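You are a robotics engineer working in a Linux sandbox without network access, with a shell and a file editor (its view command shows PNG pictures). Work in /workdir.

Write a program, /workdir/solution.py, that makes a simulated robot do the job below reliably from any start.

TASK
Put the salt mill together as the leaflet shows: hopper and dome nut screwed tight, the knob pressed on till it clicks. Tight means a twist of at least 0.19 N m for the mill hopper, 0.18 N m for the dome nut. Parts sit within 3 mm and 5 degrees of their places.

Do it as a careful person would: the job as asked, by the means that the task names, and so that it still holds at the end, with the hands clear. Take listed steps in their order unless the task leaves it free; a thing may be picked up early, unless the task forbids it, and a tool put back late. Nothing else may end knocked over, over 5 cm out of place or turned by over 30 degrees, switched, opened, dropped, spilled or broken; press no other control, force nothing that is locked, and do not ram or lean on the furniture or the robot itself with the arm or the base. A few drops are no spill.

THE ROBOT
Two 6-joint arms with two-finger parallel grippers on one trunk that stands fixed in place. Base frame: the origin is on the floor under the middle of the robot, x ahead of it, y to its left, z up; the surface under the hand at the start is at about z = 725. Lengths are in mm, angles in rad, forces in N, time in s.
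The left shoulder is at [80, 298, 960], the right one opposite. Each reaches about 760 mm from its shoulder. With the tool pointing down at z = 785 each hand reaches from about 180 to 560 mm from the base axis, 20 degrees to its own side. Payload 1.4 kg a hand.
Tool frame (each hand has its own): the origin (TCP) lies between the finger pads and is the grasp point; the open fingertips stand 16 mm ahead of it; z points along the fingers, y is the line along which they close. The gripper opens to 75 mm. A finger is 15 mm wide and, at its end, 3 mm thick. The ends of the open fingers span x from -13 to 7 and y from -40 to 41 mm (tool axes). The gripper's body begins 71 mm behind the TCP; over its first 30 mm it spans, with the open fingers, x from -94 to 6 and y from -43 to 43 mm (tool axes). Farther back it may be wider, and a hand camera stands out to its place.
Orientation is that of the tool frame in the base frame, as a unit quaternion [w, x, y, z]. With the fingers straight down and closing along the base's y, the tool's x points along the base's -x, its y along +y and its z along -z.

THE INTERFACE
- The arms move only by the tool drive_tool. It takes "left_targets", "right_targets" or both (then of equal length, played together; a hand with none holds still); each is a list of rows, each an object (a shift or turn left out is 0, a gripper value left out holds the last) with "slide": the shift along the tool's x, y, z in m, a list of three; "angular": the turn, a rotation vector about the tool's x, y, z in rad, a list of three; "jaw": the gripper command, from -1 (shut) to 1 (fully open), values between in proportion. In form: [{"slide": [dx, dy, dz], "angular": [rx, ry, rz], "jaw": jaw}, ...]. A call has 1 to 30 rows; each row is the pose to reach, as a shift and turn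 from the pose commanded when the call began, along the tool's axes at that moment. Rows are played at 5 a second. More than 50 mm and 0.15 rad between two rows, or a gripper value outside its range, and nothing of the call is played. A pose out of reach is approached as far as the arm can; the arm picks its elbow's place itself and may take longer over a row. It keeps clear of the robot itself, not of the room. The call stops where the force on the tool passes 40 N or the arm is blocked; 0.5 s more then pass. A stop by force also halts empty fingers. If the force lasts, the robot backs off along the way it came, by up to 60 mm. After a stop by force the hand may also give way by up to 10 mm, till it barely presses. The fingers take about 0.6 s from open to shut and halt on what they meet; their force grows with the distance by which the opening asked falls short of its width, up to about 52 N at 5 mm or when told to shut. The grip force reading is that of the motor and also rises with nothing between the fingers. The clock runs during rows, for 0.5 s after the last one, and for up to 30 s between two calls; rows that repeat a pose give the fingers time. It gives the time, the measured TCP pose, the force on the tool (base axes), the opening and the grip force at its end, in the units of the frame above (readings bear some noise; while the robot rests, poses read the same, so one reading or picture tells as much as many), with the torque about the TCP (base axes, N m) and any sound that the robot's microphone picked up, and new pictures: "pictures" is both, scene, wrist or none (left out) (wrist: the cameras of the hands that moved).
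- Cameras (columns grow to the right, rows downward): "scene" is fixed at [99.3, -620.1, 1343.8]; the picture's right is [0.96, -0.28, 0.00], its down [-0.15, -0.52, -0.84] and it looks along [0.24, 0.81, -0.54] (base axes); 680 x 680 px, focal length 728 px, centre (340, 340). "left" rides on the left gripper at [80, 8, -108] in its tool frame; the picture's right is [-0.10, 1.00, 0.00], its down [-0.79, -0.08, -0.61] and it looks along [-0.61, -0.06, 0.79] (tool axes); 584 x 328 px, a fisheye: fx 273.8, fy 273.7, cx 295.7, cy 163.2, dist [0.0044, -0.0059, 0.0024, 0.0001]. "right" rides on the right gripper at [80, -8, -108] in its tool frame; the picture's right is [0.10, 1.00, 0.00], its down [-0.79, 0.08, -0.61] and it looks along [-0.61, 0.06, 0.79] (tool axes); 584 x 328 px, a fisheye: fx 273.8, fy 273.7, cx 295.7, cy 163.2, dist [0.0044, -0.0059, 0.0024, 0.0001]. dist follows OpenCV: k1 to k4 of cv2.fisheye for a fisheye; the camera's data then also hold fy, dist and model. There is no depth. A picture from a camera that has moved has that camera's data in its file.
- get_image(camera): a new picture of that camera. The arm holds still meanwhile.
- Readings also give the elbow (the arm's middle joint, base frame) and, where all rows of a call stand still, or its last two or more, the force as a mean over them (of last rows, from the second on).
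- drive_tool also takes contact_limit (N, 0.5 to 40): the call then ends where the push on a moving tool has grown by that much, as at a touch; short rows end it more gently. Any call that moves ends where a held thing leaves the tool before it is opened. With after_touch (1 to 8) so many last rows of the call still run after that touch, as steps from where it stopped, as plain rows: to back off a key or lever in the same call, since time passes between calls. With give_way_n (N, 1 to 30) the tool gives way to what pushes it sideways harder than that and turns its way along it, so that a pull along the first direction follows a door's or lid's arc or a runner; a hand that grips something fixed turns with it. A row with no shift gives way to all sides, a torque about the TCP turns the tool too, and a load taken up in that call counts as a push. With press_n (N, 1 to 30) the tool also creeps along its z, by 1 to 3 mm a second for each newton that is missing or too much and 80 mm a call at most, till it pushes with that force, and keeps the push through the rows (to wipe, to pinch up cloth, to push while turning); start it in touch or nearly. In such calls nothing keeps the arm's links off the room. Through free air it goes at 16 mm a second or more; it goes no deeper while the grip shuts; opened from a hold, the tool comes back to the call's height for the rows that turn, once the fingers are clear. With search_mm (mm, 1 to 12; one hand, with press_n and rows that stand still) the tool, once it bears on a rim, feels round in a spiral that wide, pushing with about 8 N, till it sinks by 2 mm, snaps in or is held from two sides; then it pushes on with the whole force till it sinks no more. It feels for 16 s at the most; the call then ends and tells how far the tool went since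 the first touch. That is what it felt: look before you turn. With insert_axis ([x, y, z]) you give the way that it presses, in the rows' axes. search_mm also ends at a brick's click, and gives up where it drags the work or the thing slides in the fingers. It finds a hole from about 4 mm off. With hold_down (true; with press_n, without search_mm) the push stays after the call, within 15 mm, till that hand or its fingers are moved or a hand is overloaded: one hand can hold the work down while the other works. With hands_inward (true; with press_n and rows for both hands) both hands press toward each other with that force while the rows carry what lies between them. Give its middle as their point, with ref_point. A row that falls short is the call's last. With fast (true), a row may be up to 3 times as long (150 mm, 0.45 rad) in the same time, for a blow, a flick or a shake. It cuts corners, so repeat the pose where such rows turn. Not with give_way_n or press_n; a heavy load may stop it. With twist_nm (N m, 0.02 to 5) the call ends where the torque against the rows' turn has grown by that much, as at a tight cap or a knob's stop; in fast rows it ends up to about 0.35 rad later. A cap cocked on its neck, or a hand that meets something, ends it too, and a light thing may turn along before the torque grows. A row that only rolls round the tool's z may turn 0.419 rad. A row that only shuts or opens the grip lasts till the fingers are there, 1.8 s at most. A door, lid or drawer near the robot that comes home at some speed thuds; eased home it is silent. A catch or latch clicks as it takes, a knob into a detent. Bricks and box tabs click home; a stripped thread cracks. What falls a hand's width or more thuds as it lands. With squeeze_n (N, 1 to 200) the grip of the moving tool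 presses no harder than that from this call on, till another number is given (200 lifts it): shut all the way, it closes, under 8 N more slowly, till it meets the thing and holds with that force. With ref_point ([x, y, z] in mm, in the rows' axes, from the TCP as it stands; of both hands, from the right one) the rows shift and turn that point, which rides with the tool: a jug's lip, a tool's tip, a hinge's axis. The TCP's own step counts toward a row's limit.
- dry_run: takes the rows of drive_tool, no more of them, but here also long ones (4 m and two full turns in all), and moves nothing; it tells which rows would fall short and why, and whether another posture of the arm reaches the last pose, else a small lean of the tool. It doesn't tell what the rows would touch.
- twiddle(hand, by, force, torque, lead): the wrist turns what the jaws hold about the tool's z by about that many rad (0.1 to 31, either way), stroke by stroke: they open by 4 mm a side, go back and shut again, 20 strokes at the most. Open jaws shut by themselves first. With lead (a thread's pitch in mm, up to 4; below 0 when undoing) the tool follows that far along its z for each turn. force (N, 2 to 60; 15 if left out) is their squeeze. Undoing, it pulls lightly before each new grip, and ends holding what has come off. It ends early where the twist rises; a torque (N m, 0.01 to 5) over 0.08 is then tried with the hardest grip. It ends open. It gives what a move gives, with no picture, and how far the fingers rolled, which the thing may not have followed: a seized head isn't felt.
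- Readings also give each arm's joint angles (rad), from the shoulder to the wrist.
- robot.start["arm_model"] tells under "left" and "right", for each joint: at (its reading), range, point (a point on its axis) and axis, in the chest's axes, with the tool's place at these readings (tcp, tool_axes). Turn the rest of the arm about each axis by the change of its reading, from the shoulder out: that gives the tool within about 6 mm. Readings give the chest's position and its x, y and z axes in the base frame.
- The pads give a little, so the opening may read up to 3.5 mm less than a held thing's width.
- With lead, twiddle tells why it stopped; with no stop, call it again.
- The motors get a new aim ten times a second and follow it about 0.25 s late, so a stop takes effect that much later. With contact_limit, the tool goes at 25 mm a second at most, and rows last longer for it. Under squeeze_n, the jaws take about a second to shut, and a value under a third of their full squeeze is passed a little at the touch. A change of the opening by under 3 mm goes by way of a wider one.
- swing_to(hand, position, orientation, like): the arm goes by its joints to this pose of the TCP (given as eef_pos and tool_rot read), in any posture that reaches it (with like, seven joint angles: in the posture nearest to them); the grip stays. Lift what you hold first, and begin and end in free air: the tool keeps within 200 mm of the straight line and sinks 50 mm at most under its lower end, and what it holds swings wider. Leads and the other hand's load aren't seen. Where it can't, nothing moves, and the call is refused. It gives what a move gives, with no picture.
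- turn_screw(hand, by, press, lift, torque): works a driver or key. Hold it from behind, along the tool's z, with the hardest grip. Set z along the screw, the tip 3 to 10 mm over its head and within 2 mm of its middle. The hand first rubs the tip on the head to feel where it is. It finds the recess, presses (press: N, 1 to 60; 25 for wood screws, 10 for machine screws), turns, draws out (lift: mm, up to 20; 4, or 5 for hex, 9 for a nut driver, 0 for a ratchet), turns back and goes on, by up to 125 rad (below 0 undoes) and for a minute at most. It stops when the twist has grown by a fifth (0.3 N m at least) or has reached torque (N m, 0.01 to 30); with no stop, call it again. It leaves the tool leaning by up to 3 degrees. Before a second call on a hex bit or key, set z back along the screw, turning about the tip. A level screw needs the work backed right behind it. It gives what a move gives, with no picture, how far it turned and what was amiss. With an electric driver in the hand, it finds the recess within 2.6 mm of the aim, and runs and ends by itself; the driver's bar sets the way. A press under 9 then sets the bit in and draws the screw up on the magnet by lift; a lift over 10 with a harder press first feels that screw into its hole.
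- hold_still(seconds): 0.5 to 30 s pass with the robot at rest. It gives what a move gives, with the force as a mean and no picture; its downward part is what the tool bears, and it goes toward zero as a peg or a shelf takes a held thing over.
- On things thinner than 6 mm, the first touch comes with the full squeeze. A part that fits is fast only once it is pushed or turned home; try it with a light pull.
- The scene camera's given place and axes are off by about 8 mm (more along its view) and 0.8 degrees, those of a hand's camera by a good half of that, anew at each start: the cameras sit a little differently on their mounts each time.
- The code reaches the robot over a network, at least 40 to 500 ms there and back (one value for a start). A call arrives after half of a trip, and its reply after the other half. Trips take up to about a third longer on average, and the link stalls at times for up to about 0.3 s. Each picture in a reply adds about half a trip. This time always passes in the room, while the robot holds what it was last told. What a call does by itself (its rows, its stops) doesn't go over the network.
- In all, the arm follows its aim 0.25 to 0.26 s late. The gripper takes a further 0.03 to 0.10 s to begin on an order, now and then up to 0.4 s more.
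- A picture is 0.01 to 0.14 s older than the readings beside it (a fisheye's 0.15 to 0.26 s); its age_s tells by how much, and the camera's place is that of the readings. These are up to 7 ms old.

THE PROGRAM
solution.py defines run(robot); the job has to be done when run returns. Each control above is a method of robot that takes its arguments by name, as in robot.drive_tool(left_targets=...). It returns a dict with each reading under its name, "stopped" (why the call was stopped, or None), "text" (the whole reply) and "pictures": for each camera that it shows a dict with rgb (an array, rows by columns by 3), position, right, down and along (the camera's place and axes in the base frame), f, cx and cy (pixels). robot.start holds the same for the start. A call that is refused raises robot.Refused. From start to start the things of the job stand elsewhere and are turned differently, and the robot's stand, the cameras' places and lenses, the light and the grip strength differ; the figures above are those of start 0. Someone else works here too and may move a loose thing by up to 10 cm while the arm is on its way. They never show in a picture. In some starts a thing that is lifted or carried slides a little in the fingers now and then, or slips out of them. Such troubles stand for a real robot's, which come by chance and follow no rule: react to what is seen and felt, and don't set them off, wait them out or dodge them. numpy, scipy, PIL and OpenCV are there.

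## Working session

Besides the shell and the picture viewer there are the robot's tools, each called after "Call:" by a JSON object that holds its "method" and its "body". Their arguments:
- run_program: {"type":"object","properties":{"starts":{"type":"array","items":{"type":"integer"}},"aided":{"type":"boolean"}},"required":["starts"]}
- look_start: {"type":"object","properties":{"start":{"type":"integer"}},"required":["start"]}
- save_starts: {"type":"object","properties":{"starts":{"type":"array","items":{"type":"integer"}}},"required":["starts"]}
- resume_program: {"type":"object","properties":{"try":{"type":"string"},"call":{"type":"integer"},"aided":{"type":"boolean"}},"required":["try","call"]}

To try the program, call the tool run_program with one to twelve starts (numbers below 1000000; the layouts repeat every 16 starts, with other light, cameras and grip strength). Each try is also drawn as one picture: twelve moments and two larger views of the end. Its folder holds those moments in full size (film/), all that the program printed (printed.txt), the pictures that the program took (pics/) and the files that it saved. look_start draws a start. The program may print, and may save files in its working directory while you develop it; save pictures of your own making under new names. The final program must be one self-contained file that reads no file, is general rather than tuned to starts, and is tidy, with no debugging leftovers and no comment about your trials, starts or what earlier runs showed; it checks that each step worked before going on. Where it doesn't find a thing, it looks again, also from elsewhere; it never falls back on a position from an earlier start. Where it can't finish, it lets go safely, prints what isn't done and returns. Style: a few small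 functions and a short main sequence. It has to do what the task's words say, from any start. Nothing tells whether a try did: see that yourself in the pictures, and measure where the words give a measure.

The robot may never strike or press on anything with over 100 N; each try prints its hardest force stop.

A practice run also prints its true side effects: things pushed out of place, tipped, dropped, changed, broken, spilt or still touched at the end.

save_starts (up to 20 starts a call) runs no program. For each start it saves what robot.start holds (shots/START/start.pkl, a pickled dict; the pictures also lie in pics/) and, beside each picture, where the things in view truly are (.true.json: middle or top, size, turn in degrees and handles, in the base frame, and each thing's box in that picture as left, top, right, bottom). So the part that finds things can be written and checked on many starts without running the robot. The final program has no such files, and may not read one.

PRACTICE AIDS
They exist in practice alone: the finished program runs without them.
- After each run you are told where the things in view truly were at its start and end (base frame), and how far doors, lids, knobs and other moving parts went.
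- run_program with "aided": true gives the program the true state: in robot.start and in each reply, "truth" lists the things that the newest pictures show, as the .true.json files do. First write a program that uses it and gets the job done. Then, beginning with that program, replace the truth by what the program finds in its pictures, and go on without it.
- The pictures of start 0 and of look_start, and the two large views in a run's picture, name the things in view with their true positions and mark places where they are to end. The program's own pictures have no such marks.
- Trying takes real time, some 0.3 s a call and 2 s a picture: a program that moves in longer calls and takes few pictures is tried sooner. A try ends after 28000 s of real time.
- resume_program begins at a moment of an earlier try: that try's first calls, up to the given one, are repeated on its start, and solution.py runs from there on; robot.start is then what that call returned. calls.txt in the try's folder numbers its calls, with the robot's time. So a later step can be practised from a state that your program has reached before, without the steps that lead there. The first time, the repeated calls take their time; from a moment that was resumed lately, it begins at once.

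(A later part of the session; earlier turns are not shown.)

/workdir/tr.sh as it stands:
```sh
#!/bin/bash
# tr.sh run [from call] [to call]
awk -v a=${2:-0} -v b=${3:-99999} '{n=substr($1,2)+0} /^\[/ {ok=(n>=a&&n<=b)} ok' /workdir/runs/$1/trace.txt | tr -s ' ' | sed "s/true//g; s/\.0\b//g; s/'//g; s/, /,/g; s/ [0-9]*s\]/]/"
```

```bash
cd /workdir; cat mock.py; ./py mock.py /workdir/runs/023_start30/ck_51 "print(1)" | tail -30 | cut -c1-200; ls /tmp/trace.txt trace.txt 2>/dev/null
```

```text
"runs solution.py's main from a checkpoint against an ideal arm with no vision, to catch coding errors"
import sys,json,pickle,os,numpy as np
src=open('/workdir/solution.py').read(); G={'__name__':'sol'}; exec(compile(src,'solution.py','exec'),G); globals().update({k:v for k,v in G.items() if k[0]!='_'})
ck=sys.argv[1]; D=pickle.load(open(ck+'.pkl','rb')); key=json.load(open(ck+'.key'))
os.makedirs('/tmp/mock',exist_ok=True); os.chdir('/tmp/mock'); open('trace.txt','w')
class Fake:
    Refused=RuntimeError
    def __init__(s):
        s.q={k:a['q'].copy() for k,a in D['arms'].items()}; s.aim={k:a['aim'].copy() for k,a in D['arms'].items()}; s.op={k:a['opening'] for k,a in D['arms'].items()}; s.t=key[0]; s.start=s.reply()
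    def reply(s):
        r=dict(time_s=s.t,text='',stopped=None)
        for k,q in s.q.items():
            P=chain(k,q)[6]; r.update({k+'_eef_pos':P[:3,3].tolist(),k+'_tool_rot':np.roll(Rotation.from_matrix(P[:3,:3]).as_quat(),1),k+'_joint angles':np.insert(q,2,0),k+'_grip_width':s.op[k],k+'_force':[0,0,0]})
        return r
    def drive_tool(s,**kw):
        for k in s.q:
            P=chain(k,s.aim[k])[6]
            for w in kw.get(k+'_targets',[]):
                s.aim[k]=joints_for(k,P@frame(np.array(w['slide'])*1000,rot(w['angular']))); s.q[k]=s.aim[k]-np.clip(s.aim[k]-s.q[k],-FRICTION,FRICTION); s.t+=0.2
                if 'jaw' in w: s.op[k]=(w['jaw']+1)*37.5 or WIDTH[0]
        s.t+=0.9; return s.reply()
    def swing_to(s,hand,**kw): s.aim[hand]=s.q[hand].copy(); s.t+=1; return s.reply()
    def hold_still(s,seconds): return s.reply()
WIDTH=[0]
class V: support=0
def look(self,arm): v=V(); v.side=arm.side; v.hand=v.pose=arm.pose; return v
def measure(self,names,*a,**k):
    return True
def widen(f):
    def g(self,name,*a,**k): WIDTH[0]=GRIPS[name].width-1; return f(self,name,*a,**k)
    return g
Hands.pick=widen(Hands.pick); Assembly.strokes=widen(Assembly.strokes)
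Bench.look=look; Bench.measure=measure; Bench.measure_grip=lambda *a,**k:True; G['fit']=lambda *a,**k:(np.eye(4),0.5)
if len(sys.argv)>2: exec(sys.argv[2])
G['run'](Fake())
1
Trying to screw the hopper tight: the hopper does not get tight
n View(self.side, self.robot.get_image(camera=self.side)["pictures"][self.side], self.opening, self.lag, self.stand)
                           ^^^^^^^^^^^^^^^^^^^^
  File "solution.py", line 1861, in __getattr__
    f=getattr(s.robot,name)
AttributeError: 'Fake' object has no attribute 'get_image'

[247 632s] END real 16 cpu 17
```

Call:
{"method": "run_program", "body": {"starts": [56,57,58,59,60,61,62,63,64,65,66,67], "aided": true}}

```text
start 56: the program ran to its end; ended at 1258 s after 669 calls; force stops 0; side effects: none; picture: runs/025_start56/film.png
truly, at the start (base frame, mm): mill drawer middle [341.0, 108.0, 746.0], turned -87.0 degrees; burr ring middle [510.0, 104.0, 735.0], turned -103.0 degrees; mill spindle middle [473.0, 211.0, 791.0], turned -92.0 degrees; hopper lid middle [294.0, -6.0, 737.0], turned -170.0 degrees; thrust collar middle [412.0, -202.0, 729.0], turned -2.0 degrees; mill crank middle [366.0, -131.0, 735.0], turned 26.0 degrees; mill hopper middle [333.0, 275.0, 752.0], turned -178.0 degrees; dome nut middle [541.0, -111.0, 735.0], turned 78.0 degrees; crank knob middle [362.0, 30.0, 742.0], turned 111.0 degrees; ale bottle middle [415.0, 340.0, 828.0], turned -104.0 degrees; spindle rest middle [473.0, 211.0, 733.0], turned -92.0 degrees; ale bottle middle [520.0, 340.0, 828.0], turned -95.0 degrees; ale bottle middle [415.0, 440.0, 828.0], turned -82.0 degrees; handle end cap middle [330.0, 395.0, 734.0], turned -90.0 degrees; salt mill base middle [500.0, 5.0, 766.0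], turned -90.0 degrees; ale bottle middle [520.0, 440.0, 828.0], turned -70.0 degrees
truly, at the end (base frame, mm): mill drawer middle [437.0, 17.0, 758.0], turned -87.0 degrees; hopper lid middle [456.0, 20.0, 858.0], turned -150.0 degrees; thrust collar middle [456.0, 20.0, 879.0], turned -104.0 degrees; mill crank middle [458.0, -15.0, 894.0], turned -86.0 degrees; mill hopper middle [456.0, 19.0, 825.0], turned 94.0 degrees; dome nut middle [455.0, 19.0, 906.0], turned -100.0 degrees; crank knob middle [460.0, -50.0, 907.0], turned 100.0 degrees; ale bottle middle [415.0, 340.0, 828.0], turned -104.0 degrees; ale bottle middle [415.0, 440.0, 828.0], turned -82.0 degrees; handle end cap middle [330.0, 395.0, 734.0], turned -90.0 degrees; ale bottle middle [520.0, 340.0, 828.0], turned -95.0 degrees; ale bottle middle [520.0, 440.0, 828.0], turned -70.0 degrees; spindle rest middle [471.0, 212.0, 733.0], turned -92.0 degrees; linen tray middle [598.0, -487.0, 762.0], turned -90.0 degrees; caddy base middle [465.0, 615.0, 736.0], turned -90.0 degrees; salt mill base middle [456.0, 19.0, 766.0], turned -87.0 degrees
ALL DONE
[669 1258s] END real 2890 cpu 152

start 57: the program ran to its end; ended at 1323 s after 643 calls; force stops 0; side effects: none; picture: runs/025_start57/film.png
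truly, at the start (base frame, mm): mill drawer middle [369.0, 106.0, 746.0], turned 82.0 degrees; burr ring middle [537.0, 215.0, 735.0], turned -85.0 degrees; mill spindle middle [515.0, 310.0, 791.0], turned -68.0 degrees; hopper lid middle [435.0, -4.0, 737.0], turned -106.0 degrees; thrust collar middle [539.0, -78.0, 729.0], turned 77.0 degrees; mill crank middle [441.0, -94.0, 735.0], turned 150.0 degrees; mill hopper middle [423.0, 242.0, 752.0], turned 90.0 degrees; dome nut middle [368.0, 25.0, 735.0], turned -76.0 degrees; crank knob middle [317.0, 15.0, 742.0], turned -73.0 degrees; ale bottle middle [415.0, 440.0, 828.0], turned -104.0 degrees; ale bottle middle [520.0, 440.0, 828.0], turned -95.0 degrees; ale bottle middle [415.0, 540.0, 828.0], turned -82.0 degrees; handle end cap middle [330.0, 495.0, 734.0], turned -90.0 degrees; spindle rest middle [515.0, 310.0, 733.0], turned -68.0 degrees; ale bottle middle [520.0, 540.0, 828.0], turned -70.0 degrees; salt mill base middle [500.0, 105.0, 766.0], turned -90.0 degrees
truly, at the end (base frame, mm): mill drawer middle [433.0, 24.0, 758.0], turned -88.0 degrees; mill spindle middle [452.0, 26.0, 848.0], turned 20.0 degrees; hopper lid middle [452.0, 25.0, 858.0], turned -74.0 degrees; thrust collar middle [452.0, 26.0, 879.0], turned -142.0 degrees; mill crank middle [453.0, -8.0, 894.0], turned -87.0 degrees; mill hopper middle [451.0, 25.0, 825.0], turned 81.0 degrees; dome nut middle [452.0, 26.0, 906.0], turned -34.0 degrees; crank knob middle [455.0, -44.0, 907.0], turned -90.0 degrees; ale bottle middle [415.0, 440.0, 828.0], turned -104.0 degrees; ale bottle middle [415.0, 540.0, 828.0], turned -82.0 degrees; handle end cap middle [330.0, 495.0, 734.0], turned -90.0 degrees; ale bottle middle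 [520.0, 440.0, 828.0], turned -95.0 degrees; ale bottle middle [520.0, 540.0, 828.0], turned -70.0 degrees; spindle rest middle [510.0, 309.0, 733.0], turned -68.0 degrees; linen tray middle [598.0, -387.0, 762.0], turned -90.0 degrees
Trying to put the drawer in: the drawer is not where it was seen
ALL DONE
[643 1323s] END real 2952 cpu 172

start 58: the program ran to its end; ended at 1420 s after 670 calls; force stops 0; side effects: none; picture: runs/025_start58/film.png
truly, at the start (base frame, mm): mill drawer middle [351.0, 113.0, 746.0], turned 73.0 degrees; burr ring middle [480.0, 230.0, 735.0], turned -69.0 degrees; mill spindle middle [525.0, 314.0, 791.0], turned -82.0 degrees; hopper lid middle [403.0, 0.0, 737.0], turned -88.0 degrees; thrust collar middle [508.0, -21.0, 729.0], turned -21.0 degrees; mill crank middle [427.0, -73.0, 735.0], turned 2.0 degrees; mill hopper middle [371.0, 343.0, 752.0], turned 115.0 degrees; dome nut middle [340.0, 16.0, 735.0], turned 13.0 degrees; crank knob middle [311.0, -112.0, 742.0], turned 147.0 degrees; ale bottle middle [415.0, 440.0, 828.0], turned -104.0 degrees; salt mill base middle [500.0, 105.0, 766.0], turned -90.0 degrees; linen tray middle [598.0, -387.0, 762.0], turned -90.0 degrees; ale bottle middle [520.0, 440.0, 828.0], turned -95.0 degrees; spindle rest middle [525.0, 314.0, 733.0], turned -82.0 degrees; ale bottle middle [415.0, 540.0, 828.0], turned -82.0 degrees; handle end cap middle [330.0, 495.0, 734.0], turned -90.0 degrees
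truly, at the end (base frame, mm): mill drawer middle [434.0, 18.0, 758.0], turned -90.0 degrees; hopper lid middle [453.0, 17.0, 858.0], turned -64.0 degrees; thrust collar middle [453.0, 17.0, 879.0], turned -148.0 degrees; mill crank middle [453.0, -17.0, 894.0], turned -91.0 degrees; mill hopper middle [453.0, 18.0, 825.0], turned 25.0 degrees; dome nut middle [453.0, 17.0, 906.0], turned 143.0 degrees; crank knob middle [453.0, -53.0, 907.0], turned 119.0 degrees; ale bottle middle [415.0, 440.0, 828.0], turned -104.0 degrees; ale bottle middle [415.0, 540.0, 828.0], turned -82.0 degrees; handle end cap middle [330.0, 495.0, 734.0], turned -90.0 degrees; ale bottle middle [520.0, 440.0, 828.0], turned -95.0 degrees; ale bottle middle [520.0, 540.0, 828.0], turned -70.0 degrees; spindle rest middle [520.0, 314.0, 733.0], turned -83.0 degrees; linen tray middle [598.0, -387.0, 762.0], turned -90.0 degrees
ALL DONE
[670 1420s] END real 3078 cpu 167

start 59: the program ran to its end; ended at 3152 s after 1348 calls; force stops 0; side effects: none; picture: runs/025_start59/film.png
truly, at the start (base frame, mm): mill drawer middle [352.0, 90.0, 746.0], turned -93.0 degrees; burr ring middle [482.0, 71.0, 735.0], turned -81.0 degrees; mill spindle middle [463.0, 146.0, 791.0], turned -75.0 degrees; hopper lid middle [445.0, -221.0, 737.0], turned 61.0 degrees; thrust collar middle [454.0, -302.0, 729.0], turned -123.0 degrees; mill crank middle [336.0, -195.0, 735.0], turned 86.0 degrees; mill hopper middle [247.0, -127.0, 752.0], turned 99.0 degrees; dome nut middle [280.0, -244.0, 735.0], turned -101.0 degrees; crank knob middle [310.0, -33.0, 742.0], turned 45.0 degrees; ale bottle middle [365.0, 390.0, 828.0], turned -82.0 degrees; ale bottle middle [365.0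, 290.0, 828.0], turned -104.0 degrees; handle end cap middle [280.0, 345.0, 734.0], turned -90.0 degrees; ale bottle middle [470.0, 390.0, 828.0], turned -70.0 degrees; ale bottle middle [470.0, 290.0, 828.0], turned -95.0 degrees; caddy base middle [415.0, 565.0, 736.0], turned -90.0 degrees; salt mill base middle [450.0, -45.0, 766.0], turned -90.0 degrees
truly, at the end (base frame, mm): mill drawer middle [390.0, 20.0, 758.0], turned -90.0 degrees; mill spindle middle [410.0, 21.0, 847.0], turned -151.0 degrees; hopper lid middle [410.0, 20.0, 858.0], turned 114.0 degrees; thrust collar middle [409.0, 21.0, 879.0], turned -59.0 degrees; mill crank middle [425.0, 246.0, 735.0], turned 94.0 degrees; mill hopper middle [409.0, 20.0, 825.0], turned 143.0 degrees; dome nut middle [410.0, 21.0, 908.0], turned 67.0 degrees; crank knob middle [298.0, 192.0, 742.0], turned 45.0 degrees; ale bottle middle [365.0, 390.0, 828.0], turned -82.0 degrees; ale bottle middle [365.0, 290.0, 828.0], turned -104.0 degrees; ale bottle middle [470.0, 390.0, 828.0], turned -70.0 degrees; ale bottle middle [470.0, 290.0, 828.0], turned -95.0 degrees; handle end cap middle [280.0, 345.0, 734.0], turned -90.0 degrees; caddy base middle [415.0, 565.0, 736.0], turned -90.0 degrees; spindle rest middle [462.0, 146.0, 733.0], turned -77.0 degrees; linen tray middle [548.0, -537.0, 762.0], turned -90.0 degrees
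Trying to put the hopper on: stopped in row 6 (left hand): the held thing left the tool; the commanded pose is now the measured one
Trying to screw the dome nut tight: the dome nut does not get tight
Trying to screw the dome nut tight: the dome nut does not get tight
Trying to screw the dome nut tight: the dome nut does not get tight
Trying to screw the dome nut tight: the dome nut does not get tight
Not done: screw the dome nut tight
[1348 3152s] END real 5722 cpu 233

start 60: the program ran to its end; ended at 1371 s after 629 calls; force stops 0; side effects: none; picture: runs/025_start60/film.png
truly, at the start (base frame, mm): mill drawer middle [425.0, 194.0, 746.0], turned -53.0 degrees; burr ring middle [613.0, 127.0, 735.0], turned -86.0 degrees; mill spindle middle [540.0, 202.0, 791.0], turned -99.0 degrees; hopper lid middle [397.0, -228.0, 737.0], turned 147.0 degrees; thrust collar middle [400.0, -145.0, 729.0], turned 134.0 degrees; mill crank middle [479.0, -211.0, 735.0], turned -79.0 degrees; mill hopper middle [372.0, -59.0, 752.0], turned -168.0 degrees; dome nut middle [610.0, -132.0, 735.0], turned -124.0 degrees; crank knob middle [389.0, 59.0, 742.0], turned -30.0 degrees; ale bottle middle [465.0, 340.0, 828.0], turned -104.0 degrees; spindle rest middle [540.0, 202.0, 733.0], turned -99.0 degrees; salt mill base middle [550.0, 5.0, 766.0], turned -90.0 degrees; handle end cap middle [380.0, 395.0, 734.0], turned -90.0 degrees; ale bottle middle [570.0, 340.0, 828.0], turned -95.0 degrees; ale bottle middle [465.0, 440.0, 828.0], turned -82.0 degrees; ale bottle middle [570.0, 440.0, 828.0], turned -70.0 degrees
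truly, at the end (base frame, mm): mill drawer middle [445.0, 23.0, 758.0], turned -86.0 degrees; hopper lid middle [464.0, 23.0, 858.0], turned 171.0 degrees; thrust collar middle [464.0, 24.0, 879.0], turned -13.0 degrees; mill crank middle [467.0, -11.0, 894.0], turned -86.0 degrees; mill hopper middle [464.0, 24.0, 825.0], turned -175.0 degrees; dome nut middle [464.0, 23.0, 906.0], turned 13.0 degrees; crank knob middle [469.0, -47.0, 907.0], turned 23.0 degrees; ale bottle middle [465.0, 340.0, 828.0], turned -104.0 degrees; ale bottle middle [465.0, 440.0, 828.0], turned -82.0 degrees; handle end cap middle [380.0, 395.0, 734.0], turned -90.0 degrees; ale bottle middle [570.0, 340.0, 828.0], turned -95.0 degrees; ale bottle middle [570.0, 440.0, 828.0], turned -70.0 degrees; spindle rest middle [538.0, 203.0, 733.0], turned -99.0 degrees; caddy base middle [515.0, 615.0, 736.0], turned -90.0 degrees; linen tray middle [648.0, -487.0, 762.0], turned -90.0 degrees; salt mill base middle [464.0, 24.0, 766.0], turned -86.0 degrees
ALL DONE
[629 1371s] END real 3201 cpu 152

start 61: the program ran to its end; ended at 1546 s after 794 calls; force stops 0; side effects: none; picture: runs/025_start61/film.png
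truly, at the start (base frame, mm): mill drawer middle [293.0, 133.0, 746.0], turned 92.0 degrees; burr ring middle [483.0, 190.0, 735.0], turned -102.0 degrees; mill spindle middle [398.0, 204.0, 791.0], turned -84.0 degrees; hopper lid middle [321.0, 46.0, 737.0], turned 102.0 degrees; thrust collar middle [255.0, -44.0, 729.0], turned -157.0 degrees; mill crank middle [461.0, -47.0, 735.0], turned -18.0 degrees; mill hopper middle [347.0, 299.0, 752.0], turned -125.0 degrees; dome nut middle [286.0, -149.0, 735.0], turned -94.0 degrees; crank knob middle [347.0, -70.0, 742.0], turned 143.0 degrees; ale bottle middle [365.0, 390.0, 828.0], turned -104.0 degrees; spindle rest middle [398.0, 204.0, 733.0], turned -84.0 degrees; ale bottle middle [470.0, 390.0, 828.0], turned -95.0 degrees; ale bottle middle [365.0, 490.0, 828.0], turned -82.0 degrees; handle end cap middle [280.0, 445.0, 734.0], turned -90.0 degrees; salt mill base middle [450.0, 55.0, 766.0], turned -90.0 degrees; ale bottle middle [470.0, 490.0, 828.0], turned -70.0 degrees
truly, at the end (base frame, mm): mill drawer middle [394.0, 33.0, 758.0], turned -92.0 degrees; hopper lid middle [412.0, 33.0, 858.0], turned 89.0 degrees; thrust collar middle [412.0, 34.0, 879.0], turned 107.0 degrees; mill crank middle [411.0, -1.0, 894.0], turned -92.0 degrees; mill hopper middle [412.0, 33.0, 825.0], turned 134.0 degrees; dome nut middle [412.0, 33.0, 906.0], turned 67.0 degrees; crank knob middle [410.0, -37.0, 907.0], turned 158.0 degrees; ale bottle middle [365.0, 390.0, 828.0], turned -104.0 degrees; ale bottle middle [365.0, 490.0, 828.0], turned -82.0 degrees; ale bottle middle [470.0, 390.0, 828.0], turned -95.0 degrees; ale bottle middle [470.0, 490.0, 828.0], turned -70.0 degrees; spindle rest middle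 [396.0, 205.0, 733.0], turned -84.0 degrees; linen tray middle [548.0, -437.0, 762.0], turned -90.0 degrees; salt mill base middle [412.0, 33.0, 766.0], turned -92.0 degrees; steel mixing bowl middle [700.0, 480.0, 1112.0], turned 90.0 degrees; caddy base middle [415.0, 665.0, 736.0], turned -90.0 degrees
Trying to press the knob on: the mill is not where it stood
ALL DONE
[794 1546s] END real 3285 cpu 182

start 62: the program ran to its end; ended at 1308 s after 661 calls; force stops 0; side effects: none; picture: runs/025_start62/film.png
truly, at the start (base frame, mm): mill drawer middle [420.0, 157.0, 746.0], turned -168.0 degrees; burr ring middle [581.0, 158.0, 735.0], turned -103.0 degrees; mill spindle middle [560.0, 256.0, 791.0], turned -105.0 degrees; hopper lid middle [461.0, -65.0, 737.0], turned 34.0 degrees; thrust collar middle [578.0, -80.0, 729.0], turned 135.0 degrees; mill crank middle [441.0, -164.0, 735.0], turned 1.0 degrees; mill hopper middle [432.0, 307.0, 752.0], turned 177.0 degrees; dome nut middle [385.0, -63.0, 735.0], turned 47.0 degrees; crank knob middle [432.0, 50.0, 742.0], turned 76.0 degrees; ale bottle middle [465.0, 390.0, 828.0], turned -104.0 degrees; handle end cap middle [380.0, 445.0, 734.0], turned -90.0 degrees; ale bottle middle [465.0, 490.0, 828.0], turned -82.0 degrees; ale bottle middle [570.0, 390.0, 828.0], turned -95.0 degrees; spindle rest middle [560.0, 256.0, 733.0], turned -105.0 degrees; salt mill base middle [550.0, 55.0, 766.0], turned -90.0 degrees; ale bottle middle [570.0, 490.0, 828.0], turned -70.0 degrees
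truly, at the end (base frame, mm): mill drawer middle [443.0, 33.0, 758.0], turned -92.0 degrees; hopper lid middle [462.0, 33.0, 858.0], turned 74.0 degrees; thrust collar middle [462.0, 34.0, 879.0], turned 9.0 degrees; mill crank middle [461.0, 0.0, 894.0], turned -92.0 degrees; mill hopper middle [461.0, 34.0, 825.0], turned 75.0 degrees; dome nut middle [462.0, 34.0, 906.0], turned -173.0 degrees; crank knob middle [460.0, -36.0, 907.0], turned 35.0 degrees; ale bottle middle [465.0, 390.0, 828.0], turned -104.0 degrees; ale bottle middle [465.0, 490.0, 828.0], turned -82.0 degrees; handle end cap middle [380.0, 445.0, 734.0], turned -90.0 degrees; ale bottle middle [570.0, 390.0, 828.0], turned -95.0 degrees; ale bottle middle [570.0, 490.0, 828.0], turned -70.0 degrees; spindle rest middle [553.0, 257.0, 733.0], turned -104.0 degrees; salt mill base middle [461.0, 34.0, 766.0], turned -92.0 degrees
ALL DONE
[661 1308s] END real 2999 cpu 166

start 63: the program ran to its end; ended at 1521 s after 680 calls; force stops 0; side effects: none; picture: runs/025_start63/film.png
truly, at the start (base frame, mm): mill drawer middle [298.0, 129.0, 746.0], turned -89.0 degrees; burr ring middle [492.0, 116.0, 735.0], turned -122.0 degrees; mill spindle middle [400.0, 236.0, 791.0], turned -129.0 degrees; hopper lid middle [406.0, -145.0, 737.0], turned -28.0 degrees; thrust collar middle [289.0, -228.0, 729.0], turned 53.0 degrees; mill crank middle [318.0, -7.0, 735.0], turned 146.0 degrees; mill hopper middle [298.0, 216.0, 752.0], turned 103.0 degrees; dome nut middle [294.0, -164.0, 735.0], turned -45.0 degrees; crank knob middle [295.0, -99.0, 742.0], turned -41.0 degrees; ale bottle middle [365.0, 340.0, 828.0], turned -104.0 degrees; spindle rest middle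 [400.0, 236.0, 733.0], turned -129.0 degrees; ale bottle middle [470.0, 340.0, 828.0], turned -95.0 degrees; salt mill base middle [450.0, 5.0, 766.0], turned -90.0 degrees; ale bottle middle [365.0, 440.0, 828.0], turned -82.0 degrees; handle end cap middle [280.0, 395.0, 734.0], turned -90.0 degrees; ale bottle middle [470.0, 440.0, 828.0], turned -70.0 degrees
truly, at the end (base frame, mm): mill drawer middle [390.0, 9.0, 758.0], turned -90.0 degrees; hopper lid middle [409.0, 10.0, 858.0], turned -56.0 degrees; thrust collar middle [409.0, 11.0, 879.0], turned -115.0 degrees; mill crank middle [408.0, -24.0, 894.0], turned -91.0 degrees; mill hopper middle [409.0, 10.0, 825.0], turned 106.0 degrees; dome nut middle [409.0, 10.0, 906.0], turned 95.0 degrees; crank knob middle [408.0, -60.0, 907.0], turned -84.0 degrees; ale bottle middle [365.0, 340.0, 828.0], turned -104.0 degrees; ale bottle middle [365.0, 440.0, 828.0], turned -82.0 degrees; ale bottle middle [470.0, 340.0, 828.0], turned -95.0 degrees; handle end cap middle [280.0, 395.0, 734.0], turned -90.0 degrees; ale bottle middle [470.0, 440.0, 828.0], turned -70.0 degrees; spindle rest middle [399.0, 236.0, 733.0], turned -129.0 degrees; linen tray middle [548.0, -487.0, 762.0], turned -90.0 degrees; caddy base middle [415.0, 615.0, 736.0], turned -90.0 degrees; steel mixing bowl middle [700.0, 430.0, 1112.0], turned 90.0 degrees
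Trying to put the lid on: the lid is not where it was seen
ALL DONE
[680 1521s] END real 3160 cpu 177

start 64: the program ran to its end; ended at 1226 s after 604 calls; force stops 0; side effects: none; picture: runs/025_start64/film.png
truly, at the start (base frame, mm): mill drawer middle [287.0, 266.0, 746.0], turned -164.0 degrees; burr ring middle [379.0, 165.0, 735.0], turned -90.0 degrees; mill spindle middle [386.0, 281.0, 791.0], turned -80.0 degrees; hopper lid middle [465.0, -87.0, 737.0], turned -145.0 degrees; thrust collar middle [266.0, -101.0, 729.0], turned 71.0 degrees; mill crank middle [382.0, -79.0, 735.0], turned -107.0 degrees; mill hopper middle [303.0, 149.0, 752.0], turned 112.0 degrees; dome nut middle [294.0, 32.0, 735.0], turned -20.0 degrees; crank knob middle [506.0, -179.0, 742.0], turned -73.0 degrees; ale bottle middle [365.0, 390.0, 828.0], turned -104.0 degrees; spindle rest middle [386.0, 281.0, 733.0], turned -80.0 degrees; ale bottle middle [470.0, 390.0, 828.0], turned -95.0 degrees; ale bottle middle [365.0, 490.0, 828.0], turned -82.0 degrees; salt mill base middle [450.0, 55.0, 766.0], turned -90.0 degrees; handle end cap middle [280.0, 445.0, 734.0], turned -90.0 degrees; linen tray middle [548.0, -437.0, 762.0], turned -90.0 degrees
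truly, at the end (base frame, mm): mill drawer middle [385.0, 25.0, 758.0], turned -91.0 degrees; mill spindle middle [404.0, 25.0, 848.0], turned 16.0 degrees; hopper lid middle [404.0, 25.0, 858.0], turned -126.0 degrees; thrust collar middle [404.0, 25.0, 879.0], turned -142.0 degrees; mill crank middle [403.0, -9.0, 894.0], turned -91.0 degrees; mill hopper middle [404.0, 25.0, 825.0], turned 98.0 degrees; dome nut middle [404.0, 25.0, 906.0], turned 38.0 degrees; crank knob middle [403.0, -45.0, 907.0], turned -32.0 degrees; ale bottle middle [365.0, 390.0, 828.0], turned -104.0 degrees; ale bottle middle [365.0, 490.0, 828.0], turned -82.0 degrees; ale bottle middle [470.0, 390.0, 828.0], turned -95.0 degrees; ale bottle middle [470.0, 490.0, 828.0], turned -70.0 degrees; handle end cap middle [280.0, 445.0, 734.0], turned -90.0 degrees; spindle rest middle [385.0, 281.0, 733.0], turned -80.0 degrees; linen tray middle [548.0, -437.0, 762.0], turned -90.0 degrees; steel mixing bowl middle [700.0, 480.0, 1112.0], turned 90.0 degrees
ALL DONE
[604 1226s] END real 2745 cpu 157

start 65: the program ran to its end; ended at 1525 s after 752 calls; force stops 0; side effects: none; picture: runs/025_start65/film.png
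truly, at the start (base frame, mm): mill drawer middle [468.0, 88.0, 746.0], turned 14.0 degrees; burr ring middle [552.0, 51.0, 735.0], turned -93.0 degrees; mill spindle middle [568.0, 190.0, 791.0], turned -101.0 degrees; hopper lid middle [365.0, 41.0, 737.0], turned 8.0 degrees; thrust collar middle [461.0, -284.0, 729.0], turned 138.0 degrees; mill crank middle [453.0, -217.0, 735.0], turned -172.0 degrees; mill hopper middle [373.0, 249.0, 752.0], turned -93.0 degrees; dome nut middle [354.0, -151.0, 735.0], turned 80.0 degrees; crank knob middle [424.0, -43.0, 742.0], turned 160.0 degrees; ale bottle middle [465.0, 290.0, 828.0], turned -104.0 degrees; handle end cap middle [380.0, 345.0, 734.0], turned -90.0 degrees; ale bottle middle [465.0, 390.0, 828.0], turned -82.0 degrees; ale bottle middle [570.0, 290.0, 828.0], turned -95.0 degrees; spindle rest middle [568.0, 190.0, 733.0], turned -101.0 degrees; salt mill base middle [550.0, -45.0, 766.0], turned -90.0 degrees; ale bottle middle [570.0, 390.0, 828.0], turned -70.0 degrees
truly, at the end (base frame, mm): mill drawer middle [427.0, 23.0, 758.0], turned -94.0 degrees; mill spindle middle [446.0, 22.0, 848.0], turned 74.0 degrees; hopper lid middle [446.0, 22.0, 858.0], turned 20.0 degrees; thrust collar middle [446.0, 22.0, 879.0], turned 40.0 degrees; mill crank middle [445.0, -12.0, 894.0], turned -92.0 degrees; mill hopper middle [445.0, 22.0, 825.0], turned -138.0 degrees; dome nut middle [446.0, 22.0, 906.0], turned -144.0 degrees; crank knob middle [443.0, -48.0, 907.0], turned 167.0 degrees; ale bottle middle [465.0, 390.0, 828.0], turned -82.0 degrees; ale bottle middle [465.0, 290.0, 828.0], turned -104.0 degrees; handle end cap middle [380.0, 345.0, 734.0], turned -90.0 degrees; ale bottle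 middle [570.0, 390.0, 828.0], turned -70.0 degrees; ale bottle middle [570.0, 290.0, 828.0], turned -95.0 degrees; caddy base middle [515.0, 565.0, 736.0], turned -90.0 degrees; salt mill base middle [445.0, 22.0, 766.0], turned -94.0 degrees
ALL DONE
[752 1525s] END real 3176 cpu 172

start 66: the program ran to its end; ended at 1239 s after 650 calls; force stops 0; side effects: none; picture: runs/025_start66/film.png
truly, at the start (base frame, mm): mill drawer middle [452.0, 102.0, 746.0], turned -83.0 degrees; burr ring middle [579.0, 133.0, 735.0], turned -91.0 degrees; mill spindle middle [609.0, 238.0, 791.0], turned -102.0 degrees; hopper lid middle [620.0, -117.0, 737.0], turned -18.0 degrees; thrust collar middle [441.0, -67.0, 729.0], turned 90.0 degrees; mill crank middle [522.0, -156.0, 735.0], turned 13.0 degrees; mill hopper middle [399.0, 5.0, 752.0], turned 120.0 degrees; dome nut middle [508.0, 209.0, 735.0], turned 42.0 degrees; crank knob middle [417.0, -143.0, 742.0], turned -131.0 degrees; ale bottle middle [515.0, 340.0, 828.0], turned -104.0 degrees; handle end cap middle [430.0, 395.0, 734.0], turned -90.0 degrees; ale bottle middle [515.0, 440.0, 828.0], turned -82.0 degrees; ale bottle middle [620.0, 340.0, 828.0], turned -95.0 degrees; spindle rest middle [609.0, 238.0, 733.0], turned -102.0 degrees; salt mill base middle [600.0, 5.0, 766.0], turned -90.0 degrees; ale bottle middle [620.0, 440.0, 828.0], turned -70.0 degrees
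truly, at the end (base frame, mm): mill drawer middle [441.0, 9.0, 758.0], turned -88.0 degrees; mill spindle middle [460.0, 9.0, 848.0], turned 78.0 degrees; hopper lid middle [460.0, 9.0, 858.0], turned 7.0 degrees; thrust collar middle [460.0, 9.0, 879.0], turned -66.0 degrees; mill crank middle [461.0, -25.0, 894.0], turned -88.0 degrees; mill hopper middle [460.0, 10.0, 825.0], turned 124.0 degrees; dome nut middle [460.0, 9.0, 906.0], turned 175.0 degrees; crank knob middle [462.0, -61.0, 907.0], turned -96.0 degrees; ale bottle middle [515.0, 340.0, 828.0], turned -104.0 degrees; ale bottle middle [515.0, 440.0, 828.0], turned -82.0 degrees; handle end cap middle [430.0, 395.0, 734.0], turned -90.0 degrees; ale bottle middle [620.0, 340.0, 828.0], turned -95.0 degrees; ale bottle middle [620.0, 440.0, 828.0], turned -70.0 degrees; spindle rest middle [600.0, 238.0, 733.0], turned -103.0 degrees; salt mill base middle [460.0, 10.0, 766.0], turned -88.0 degrees
ALL DONE
[650 1238s] END real 2935 cpu 163

start 67: the program ran to its end; ended at 1223 s after 612 calls; force stops 0; side effects: none; picture: runs/025_start67/film.png
truly, at the start (base frame, mm): mill drawer middle [377.0, 130.0, 746.0], turned -90.0 degrees; burr ring middle [521.0, 164.0, 735.0], turned -93.0 degrees; mill spindle middle [442.0, 223.0, 791.0], turned -79.0 degrees; hopper lid middle [363.0, -94.0, 737.0], turned -114.0 degrees; thrust collar middle [537.0, -201.0, 729.0], turned -24.0 degrees; mill crank middle [426.0, -209.0, 735.0], turned 19.0 degrees; mill hopper middle [354.0, 215.0, 752.0], turned 5.0 degrees; dome nut middle [304.0, 60.0, 735.0], turned -65.0 degrees; crank knob middle [326.0, -189.0, 742.0], turned -23.0 degrees; ale bottle middle [415.0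, 340.0, 828.0], turned -104.0 degrees; spindle rest middle [442.0, 223.0, 733.0], turned -79.0 degrees; ale bottle middle [520.0, 340.0, 828.0], turned -95.0 degrees; ale bottle middle [415.0, 440.0, 828.0], turned -82.0 degrees; handle end cap middle [330.0, 395.0, 734.0], turned -90.0 degrees; salt mill base middle [500.0, 5.0, 766.0], turned -90.0 degrees; ale bottle middle [520.0, 440.0, 828.0], turned -70.0 degrees
truly, at the end (base frame, mm): mill drawer middle [438.0, 26.0, 758.0], turned -87.0 degrees; hopper lid middle [456.0, 27.0, 858.0], turned -84.0 degrees; thrust collar middle [456.0, 27.0, 879.0], turned 175.0 degrees; mill crank middle [458.0, -7.0, 894.0], turned -87.0 degrees; mill hopper middle [456.0, 27.0, 825.0], turned -3.0 degrees; dome nut middle [456.0, 27.0, 906.0], turned 12.0 degrees; crank knob middle [459.0, -43.0, 907.0], turned -20.0 degrees; ale bottle middle [415.0, 340.0, 828.0], turned -104.0 degrees; ale bottle middle [415.0, 440.0, 828.0], turned -82.0 degrees; handle end cap middle [330.0, 395.0, 734.0], turned -90.0 degrees; ale bottle middle [520.0, 340.0, 828.0], turned -95.0 degrees; ale bottle middle [520.0, 440.0, 828.0], turned -70.0 degrees; spindle rest middle [441.0, 224.0, 733.0], turned -79.0 degrees; linen tray middle [598.0, -487.0, 762.0], turned -90.0 degrees; caddy base middle [465.0, 615.0, 736.0], turned -90.0 degrees; salt mill base middle [456.0, 27.0, 766.0], turned -87.0 degrees
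ALL DONE
[612 1222s] END real 2831 cpu 161
```

```bash
cd /workdir; grep -E "CHECKPOINT|TROUBLE" runs/025_start59/trace.txt | cut -c1-170; ./tr.sh 025_start59 | grep -nE "crank" | grep -v "stroke\|torque" | head -60 | cut -c1-230
```

```text
[51 152s] CHECKPOINT find the parts call 51 real 337 cpu 49
[100 246s] CHECKPOINT put the drawer in call 100 real 492 cpu 58
[109 274s] CHECKPOINT push the drawer home call 109 real 534 cpu 67
[145 336s] CHECKPOINT draw the base within reach call 145 real 627 cpu 72
[172 382s] CHECKPOINT put the burr ring in call 172 real 719 cpu 80
[212 457s] CHECKPOINT put the spindle in call 212 real 854 cpu 91
[222 482s] TROUBLE Trying to put the hopper on: stopped in row 6 (left hand): the held thing left the tool; the commanded pose is now the measured one
[294 629s] CHECKPOINT put the hopper on call 294 real 1120 cpu 111
[328 746s] CHECKPOINT screw the hopper tight call 328 real 1293 cpu 113
[422 884s] CHECKPOINT put the lid on call 422 real 1584 cpu 135
[466 966s] CHECKPOINT put the collar on call 466 real 1738 cpu 145
[778 1411s] CHECKPOINT put the crank on call 778 real 2922 cpu 175
[810 1470s] CHECKPOINT put the dome nut on call 810 real 3014 cpu 184
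[921 1837s] TROUBLE Trying to screw the dome nut tight: the dome nut does not get tight
[1068 2280s] TROUBLE Trying to screw the dome nut tight: the dome nut does not get tight
[1207 2709s] TROUBLE Trying to screw the dome nut tight: the dome nut does not get tight
[1346 3142s] TROUBLE Trying to screw the dome nut tight: the dome nut does not get tight
[1346 3142s] TROUBLE Not done: screw the dome nut tight
7:[50] crank [ 335. -231.1 725.8] 86 ([336,-195] y86 t0 z725)
233:[470] measure crank 1 q0.51 d [-0.3 1.8 0.6] r [ 0. -0. -1.3] at [ 334.7 -229.4 725.6] 85 sup [76] ([336,-195] y86 t0 z725)
234:[478] grip crank 1 q0.79 d [0.4 0.3 0.7] r [ 0. -0.1 4.4] at [ 334.6 -229.5 726.3] 90 sup [57] ([334,-195] y90 t0 z725)
235:[481] offer [crank] [[54.8,20.7,-0],[6.4,49.8,-0.4]] 1 ([410,54] y84 t1 z934)
239:[483] grip crank 1 q0.65 d [-0.1 0.1 -0.2] r [-0.7 0.4 2.3] at [410. 18.9 935.2] 86 sup [203,229] ([410,54] y84 t1 z934)
243:[489] grip crank 1 q0.57 d [-0.1 0.8 -0.4] r [ 1.8 2.2 -0.8] at [411.3 19.1 909.2] 83 sup [189,201] ([413,54] y82 t1 z909)
244:[492] over [crank] 183 [0,0,0] [-0.1,0.4,4.1] ([412,54] y83 t3 z909)
245:[493] dipped [crank,spindle] [-1.2,-0.5,-2.5] ([411,53] y83 t3 z902) ([408,20] y-105 t0 z787)
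246:[494] again [crank,spindle] [-0.8,-0.2,-7] ([434,39] y35 t2 z898) ([408,20] y-105 t0 z787)
250:[500] grip crank 1 q0.54 d [ 0.3 -0.2 0. ] r [-1.5 -2.3 0. ] at [416.1 21. 909.1] 84 sup [187,210] ([416,56] y83 t4 z908)
251:[512] over [crank] 171 [0,0,0] [5.1,4.6,13.2] ([417,57] y82 t3 z907)
252:[513] dipped [crank,spindle] [6.8,6,13.4] ([419,58] y82 t3 z908) ([408,21] y-106 t1 z787)
253:[514] again [crank,spindle] [9.2,0.7,13.2] ([443,40] y35 t4 z908) ([408,21] y-107 t1 z787)
254:[527] over [crank] 171 [0,0,0] [6.3,1.2,12.8] ([440,41] y35 t3 z908)
255:[528] dipped [crank,spindle] [7.8,2.6,13.2] ([442,42] y35 t3 z908) ([408,21] y-107 t1 z787)
256:[529] again [crank,spindle] [4.5,7.6,12] ([415,61] y83 t4 z908) ([409,21] y-105 t1 z787)
257:[542] over [crank] 171 [0,0,0] [4.2,5.3,13.4] ([414,60] y84 t3 z908)
258:[543] dipped [crank,spindle] [5.7,7.8,12.9] ([416,61] y84 t2 z908) ([409,21] y-105 t1 z787)
259:[544] again [crank,spindle] [9.9,2.5,13.3] ([443,43] y35 t4 z908) ([409,21] y-106 t1 z787)
263:[551] grip crank 1 q0.55 d [-0.3 0.1 -0.1] r [ 2.7 2.8 -0.2] at [417.8 19.9 908.7] 35 sup [225,209] ([441,41] y35 t3 z908)
264:[563] over [crank] 171 [0.535,-0.451,0] [5.1,2,13.2] ([439,43] y35 t5 z907)
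265:[564] dipped [crank,spindle] [6.9,3.2,13.6] ([441,44] y35 t5 z907) ([409,21] y-106 t1 z787)
266:[565] again [crank,spindle] [2.3,8.1,12.9] ([414,62] y84 t6 z907) ([409,21] y-105 t1 z787)
267:[578] over [crank] 171 [-0.535,0.451,0] [3.7,5.2,13.3] ([414,60] y84 t6 z907)
268:[579] dipped [crank,spindle] [4.6,6,12.9] ([415,61] y84 t6 z907) ([410,21] y-104 t1 z787)
269:[580] again [crank,spindle] [9.4,3.7,13.3] ([443,45] y36 t6 z907) ([409,21] y-106 t1 z787)
270:[593] over [crank] 171 [-0.123,-0.689,0] [6.5,3.7,13.6] ([441,45] y35 t6 z907)
271:[594] dipped [crank,spindle] [8,5.2,13.1] ([442,46] y35 t5 z907) ([409,21] y-106 t1 z787)
272:[595] again [crank,spindle] [1.4,9.3,13] ([413,63] y84 t6 z907) ([409,21] y-105 t1 z787)
276:[602] grip crank 1 q0.53 d [-0.3 -0.8 0.7] r [ 0.1 -3.6 -0.2] at [413.9 27.2 909.5] 84 sup [196,199] ([413,62] y85 t5 z907)
277:[614] over [crank] 171 [0.123,0.689,0] [2.8,5.6,13.5] ([415,60] y85 t2 z908)
278:[615] dipped [crank,spindle] [4.1,7.1,12.9] ([416,62] y85 t2 z908) ([410,20] y-105 t1 z787)
279:[616] again [crank,spindle] [9.5,3.2,12.5] ([447,43] y36 t3 z908) ([409,21] y-106 t1 z787)
280:[629] over [crank] 171 [-0.658,-0.238,0] [6.8,2.9,12.5] ([445,43] y36 t3 z908)
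281:[630] dipped [crank,spindle] [9,4.8,12.5] ([446,45] y36 t3 z908) ([409,22] y-106 t1 z787)
282:[631] again [crank,spindle] [3.7,9.7,11.7] ([418,63] y85 t3 z908) ([410,21] y-105 t1 z787)
283:[644] over [crank] 171 [0.658,0.238,0] [4.4,5.9,12.5] ([418,60] y84 t2 z908)
284:[645] dipped [crank,spindle] [6.3,7.6,12.2] ([419,62] y84 t2 z908) ([410,21] y-105 t1 z787)
285:[646] again [crank,spindle] [9.9,2.5,12.6] ([447,42] y36 t3 z908) ([409,21] y-106 t1 z787)
289:[653] grip crank 1 q0.58 d [-0.9 0.1 0. ] r [0.8 2.7 0.1] at [420.9 19. 909.2] 36 sup [233,215] ([445,41] y36 t2 z908)
290:[665] over [crank] 171 [0.1,-1.5,0] [7.2,3.3,15.3] ([444,42] y36 t4 z908)
291:[666] dipped [crank,spindle] [9.1,4.5,15] ([446,43] y36 t4 z908) ([409,22] y-107 t1 z787)
292:[667] again [crank,spindle] [2.2,8.9,14.3] ([416,63] y85 t5 z907) ([409,21] y-105 t0 z787)
293:[680] over [crank] 171 [-0.1,1.5,0] [4.2,6.9,14.6] ([417,61] y84 t4 z908)
294:[681] dipped [crank,spindle] [5,7.7,14.1] ([418,62] y84 t4 z908) ([410,21] y-105 t1 z787)
295:[682] again [crank,spindle] [10.5,3.6,14.6] ([447,44] y36 t5 z908) ([410,22] y-107 t1 z787)
296:[695] over [crank] 171 [-1.2,-0.8,0] [6,4,14.8] ([443,43] y36 t4 z908)
297:[696] dipped [crank,spindle] [8.5,5.1,14.1] ([446,44] y36 t4 z908) ([409,22] y-107 t1 z787)
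298:[697] again [crank,spindle] [2.6,9.4,14.2] ([416,64] y85 t5 z908) ([409,21] y-106 t0 z787)
302:[704] grip crank 1 q0.57 d [0.2 0. 0.4] r [ 0.3 -1.2 0.6] at [416.7 26.9 909.8] 85 sup [216,190] ([417,62] y84 t3 z908)
303:[716] over [crank] 171 [1.2,0.8,0] [4.6,6.1,14.2] ([418,61] y84 t2 z908)
304:[717] dipped [crank,spindle] [5.8,7,13.7] ([418,62] y84 t2 z908) ([410,21] y-106 t1 z787)
305:[718] again [crank,spindle] [10.9,2.1,12.6] ([449,42] y36 t3 z908) ([410,21] y-107 t1 z787)
306:[731] over [crank] 171 [-1.3,0.7,0] [6.3,3.3,12.6] ([445,43] y36 t3 z908)
307:[732] dipped [crank,spindle] [8.5,4.9,12.3] ([447,44] y36 t2 z908) ([409,22] y-107 t1 z787)
308:[733] again [crank,spindle] [3.7,11.2,11.4] ([419,65] y84 t3 z908) ([409,21] y-106 t1 z787)
309:[746] over [crank] 171 [1.3,-0.7,0] [5.2,5.8,12.9] ([419,61] y84 t2 z908)
310:[747] dipped [crank,spindle] [7.1,7.9,12.2] ([421,63] y84 t3 z908) ([410,20] y-106 t1 z787)
311:[748] again [crank,spindle] [12.2,2.7,12.5] ([450,43] y35 t2 z908) ([409,21] y-107 t1 z787)
315:[755] grip crank 1 q0.60 d [-1.9 -0.2 0.6] r [ 0.3 3.5 -0.5] at [421.4 19.9 910.1] 35 sup [229,209] ([447,42] y35 t2 z908)
```

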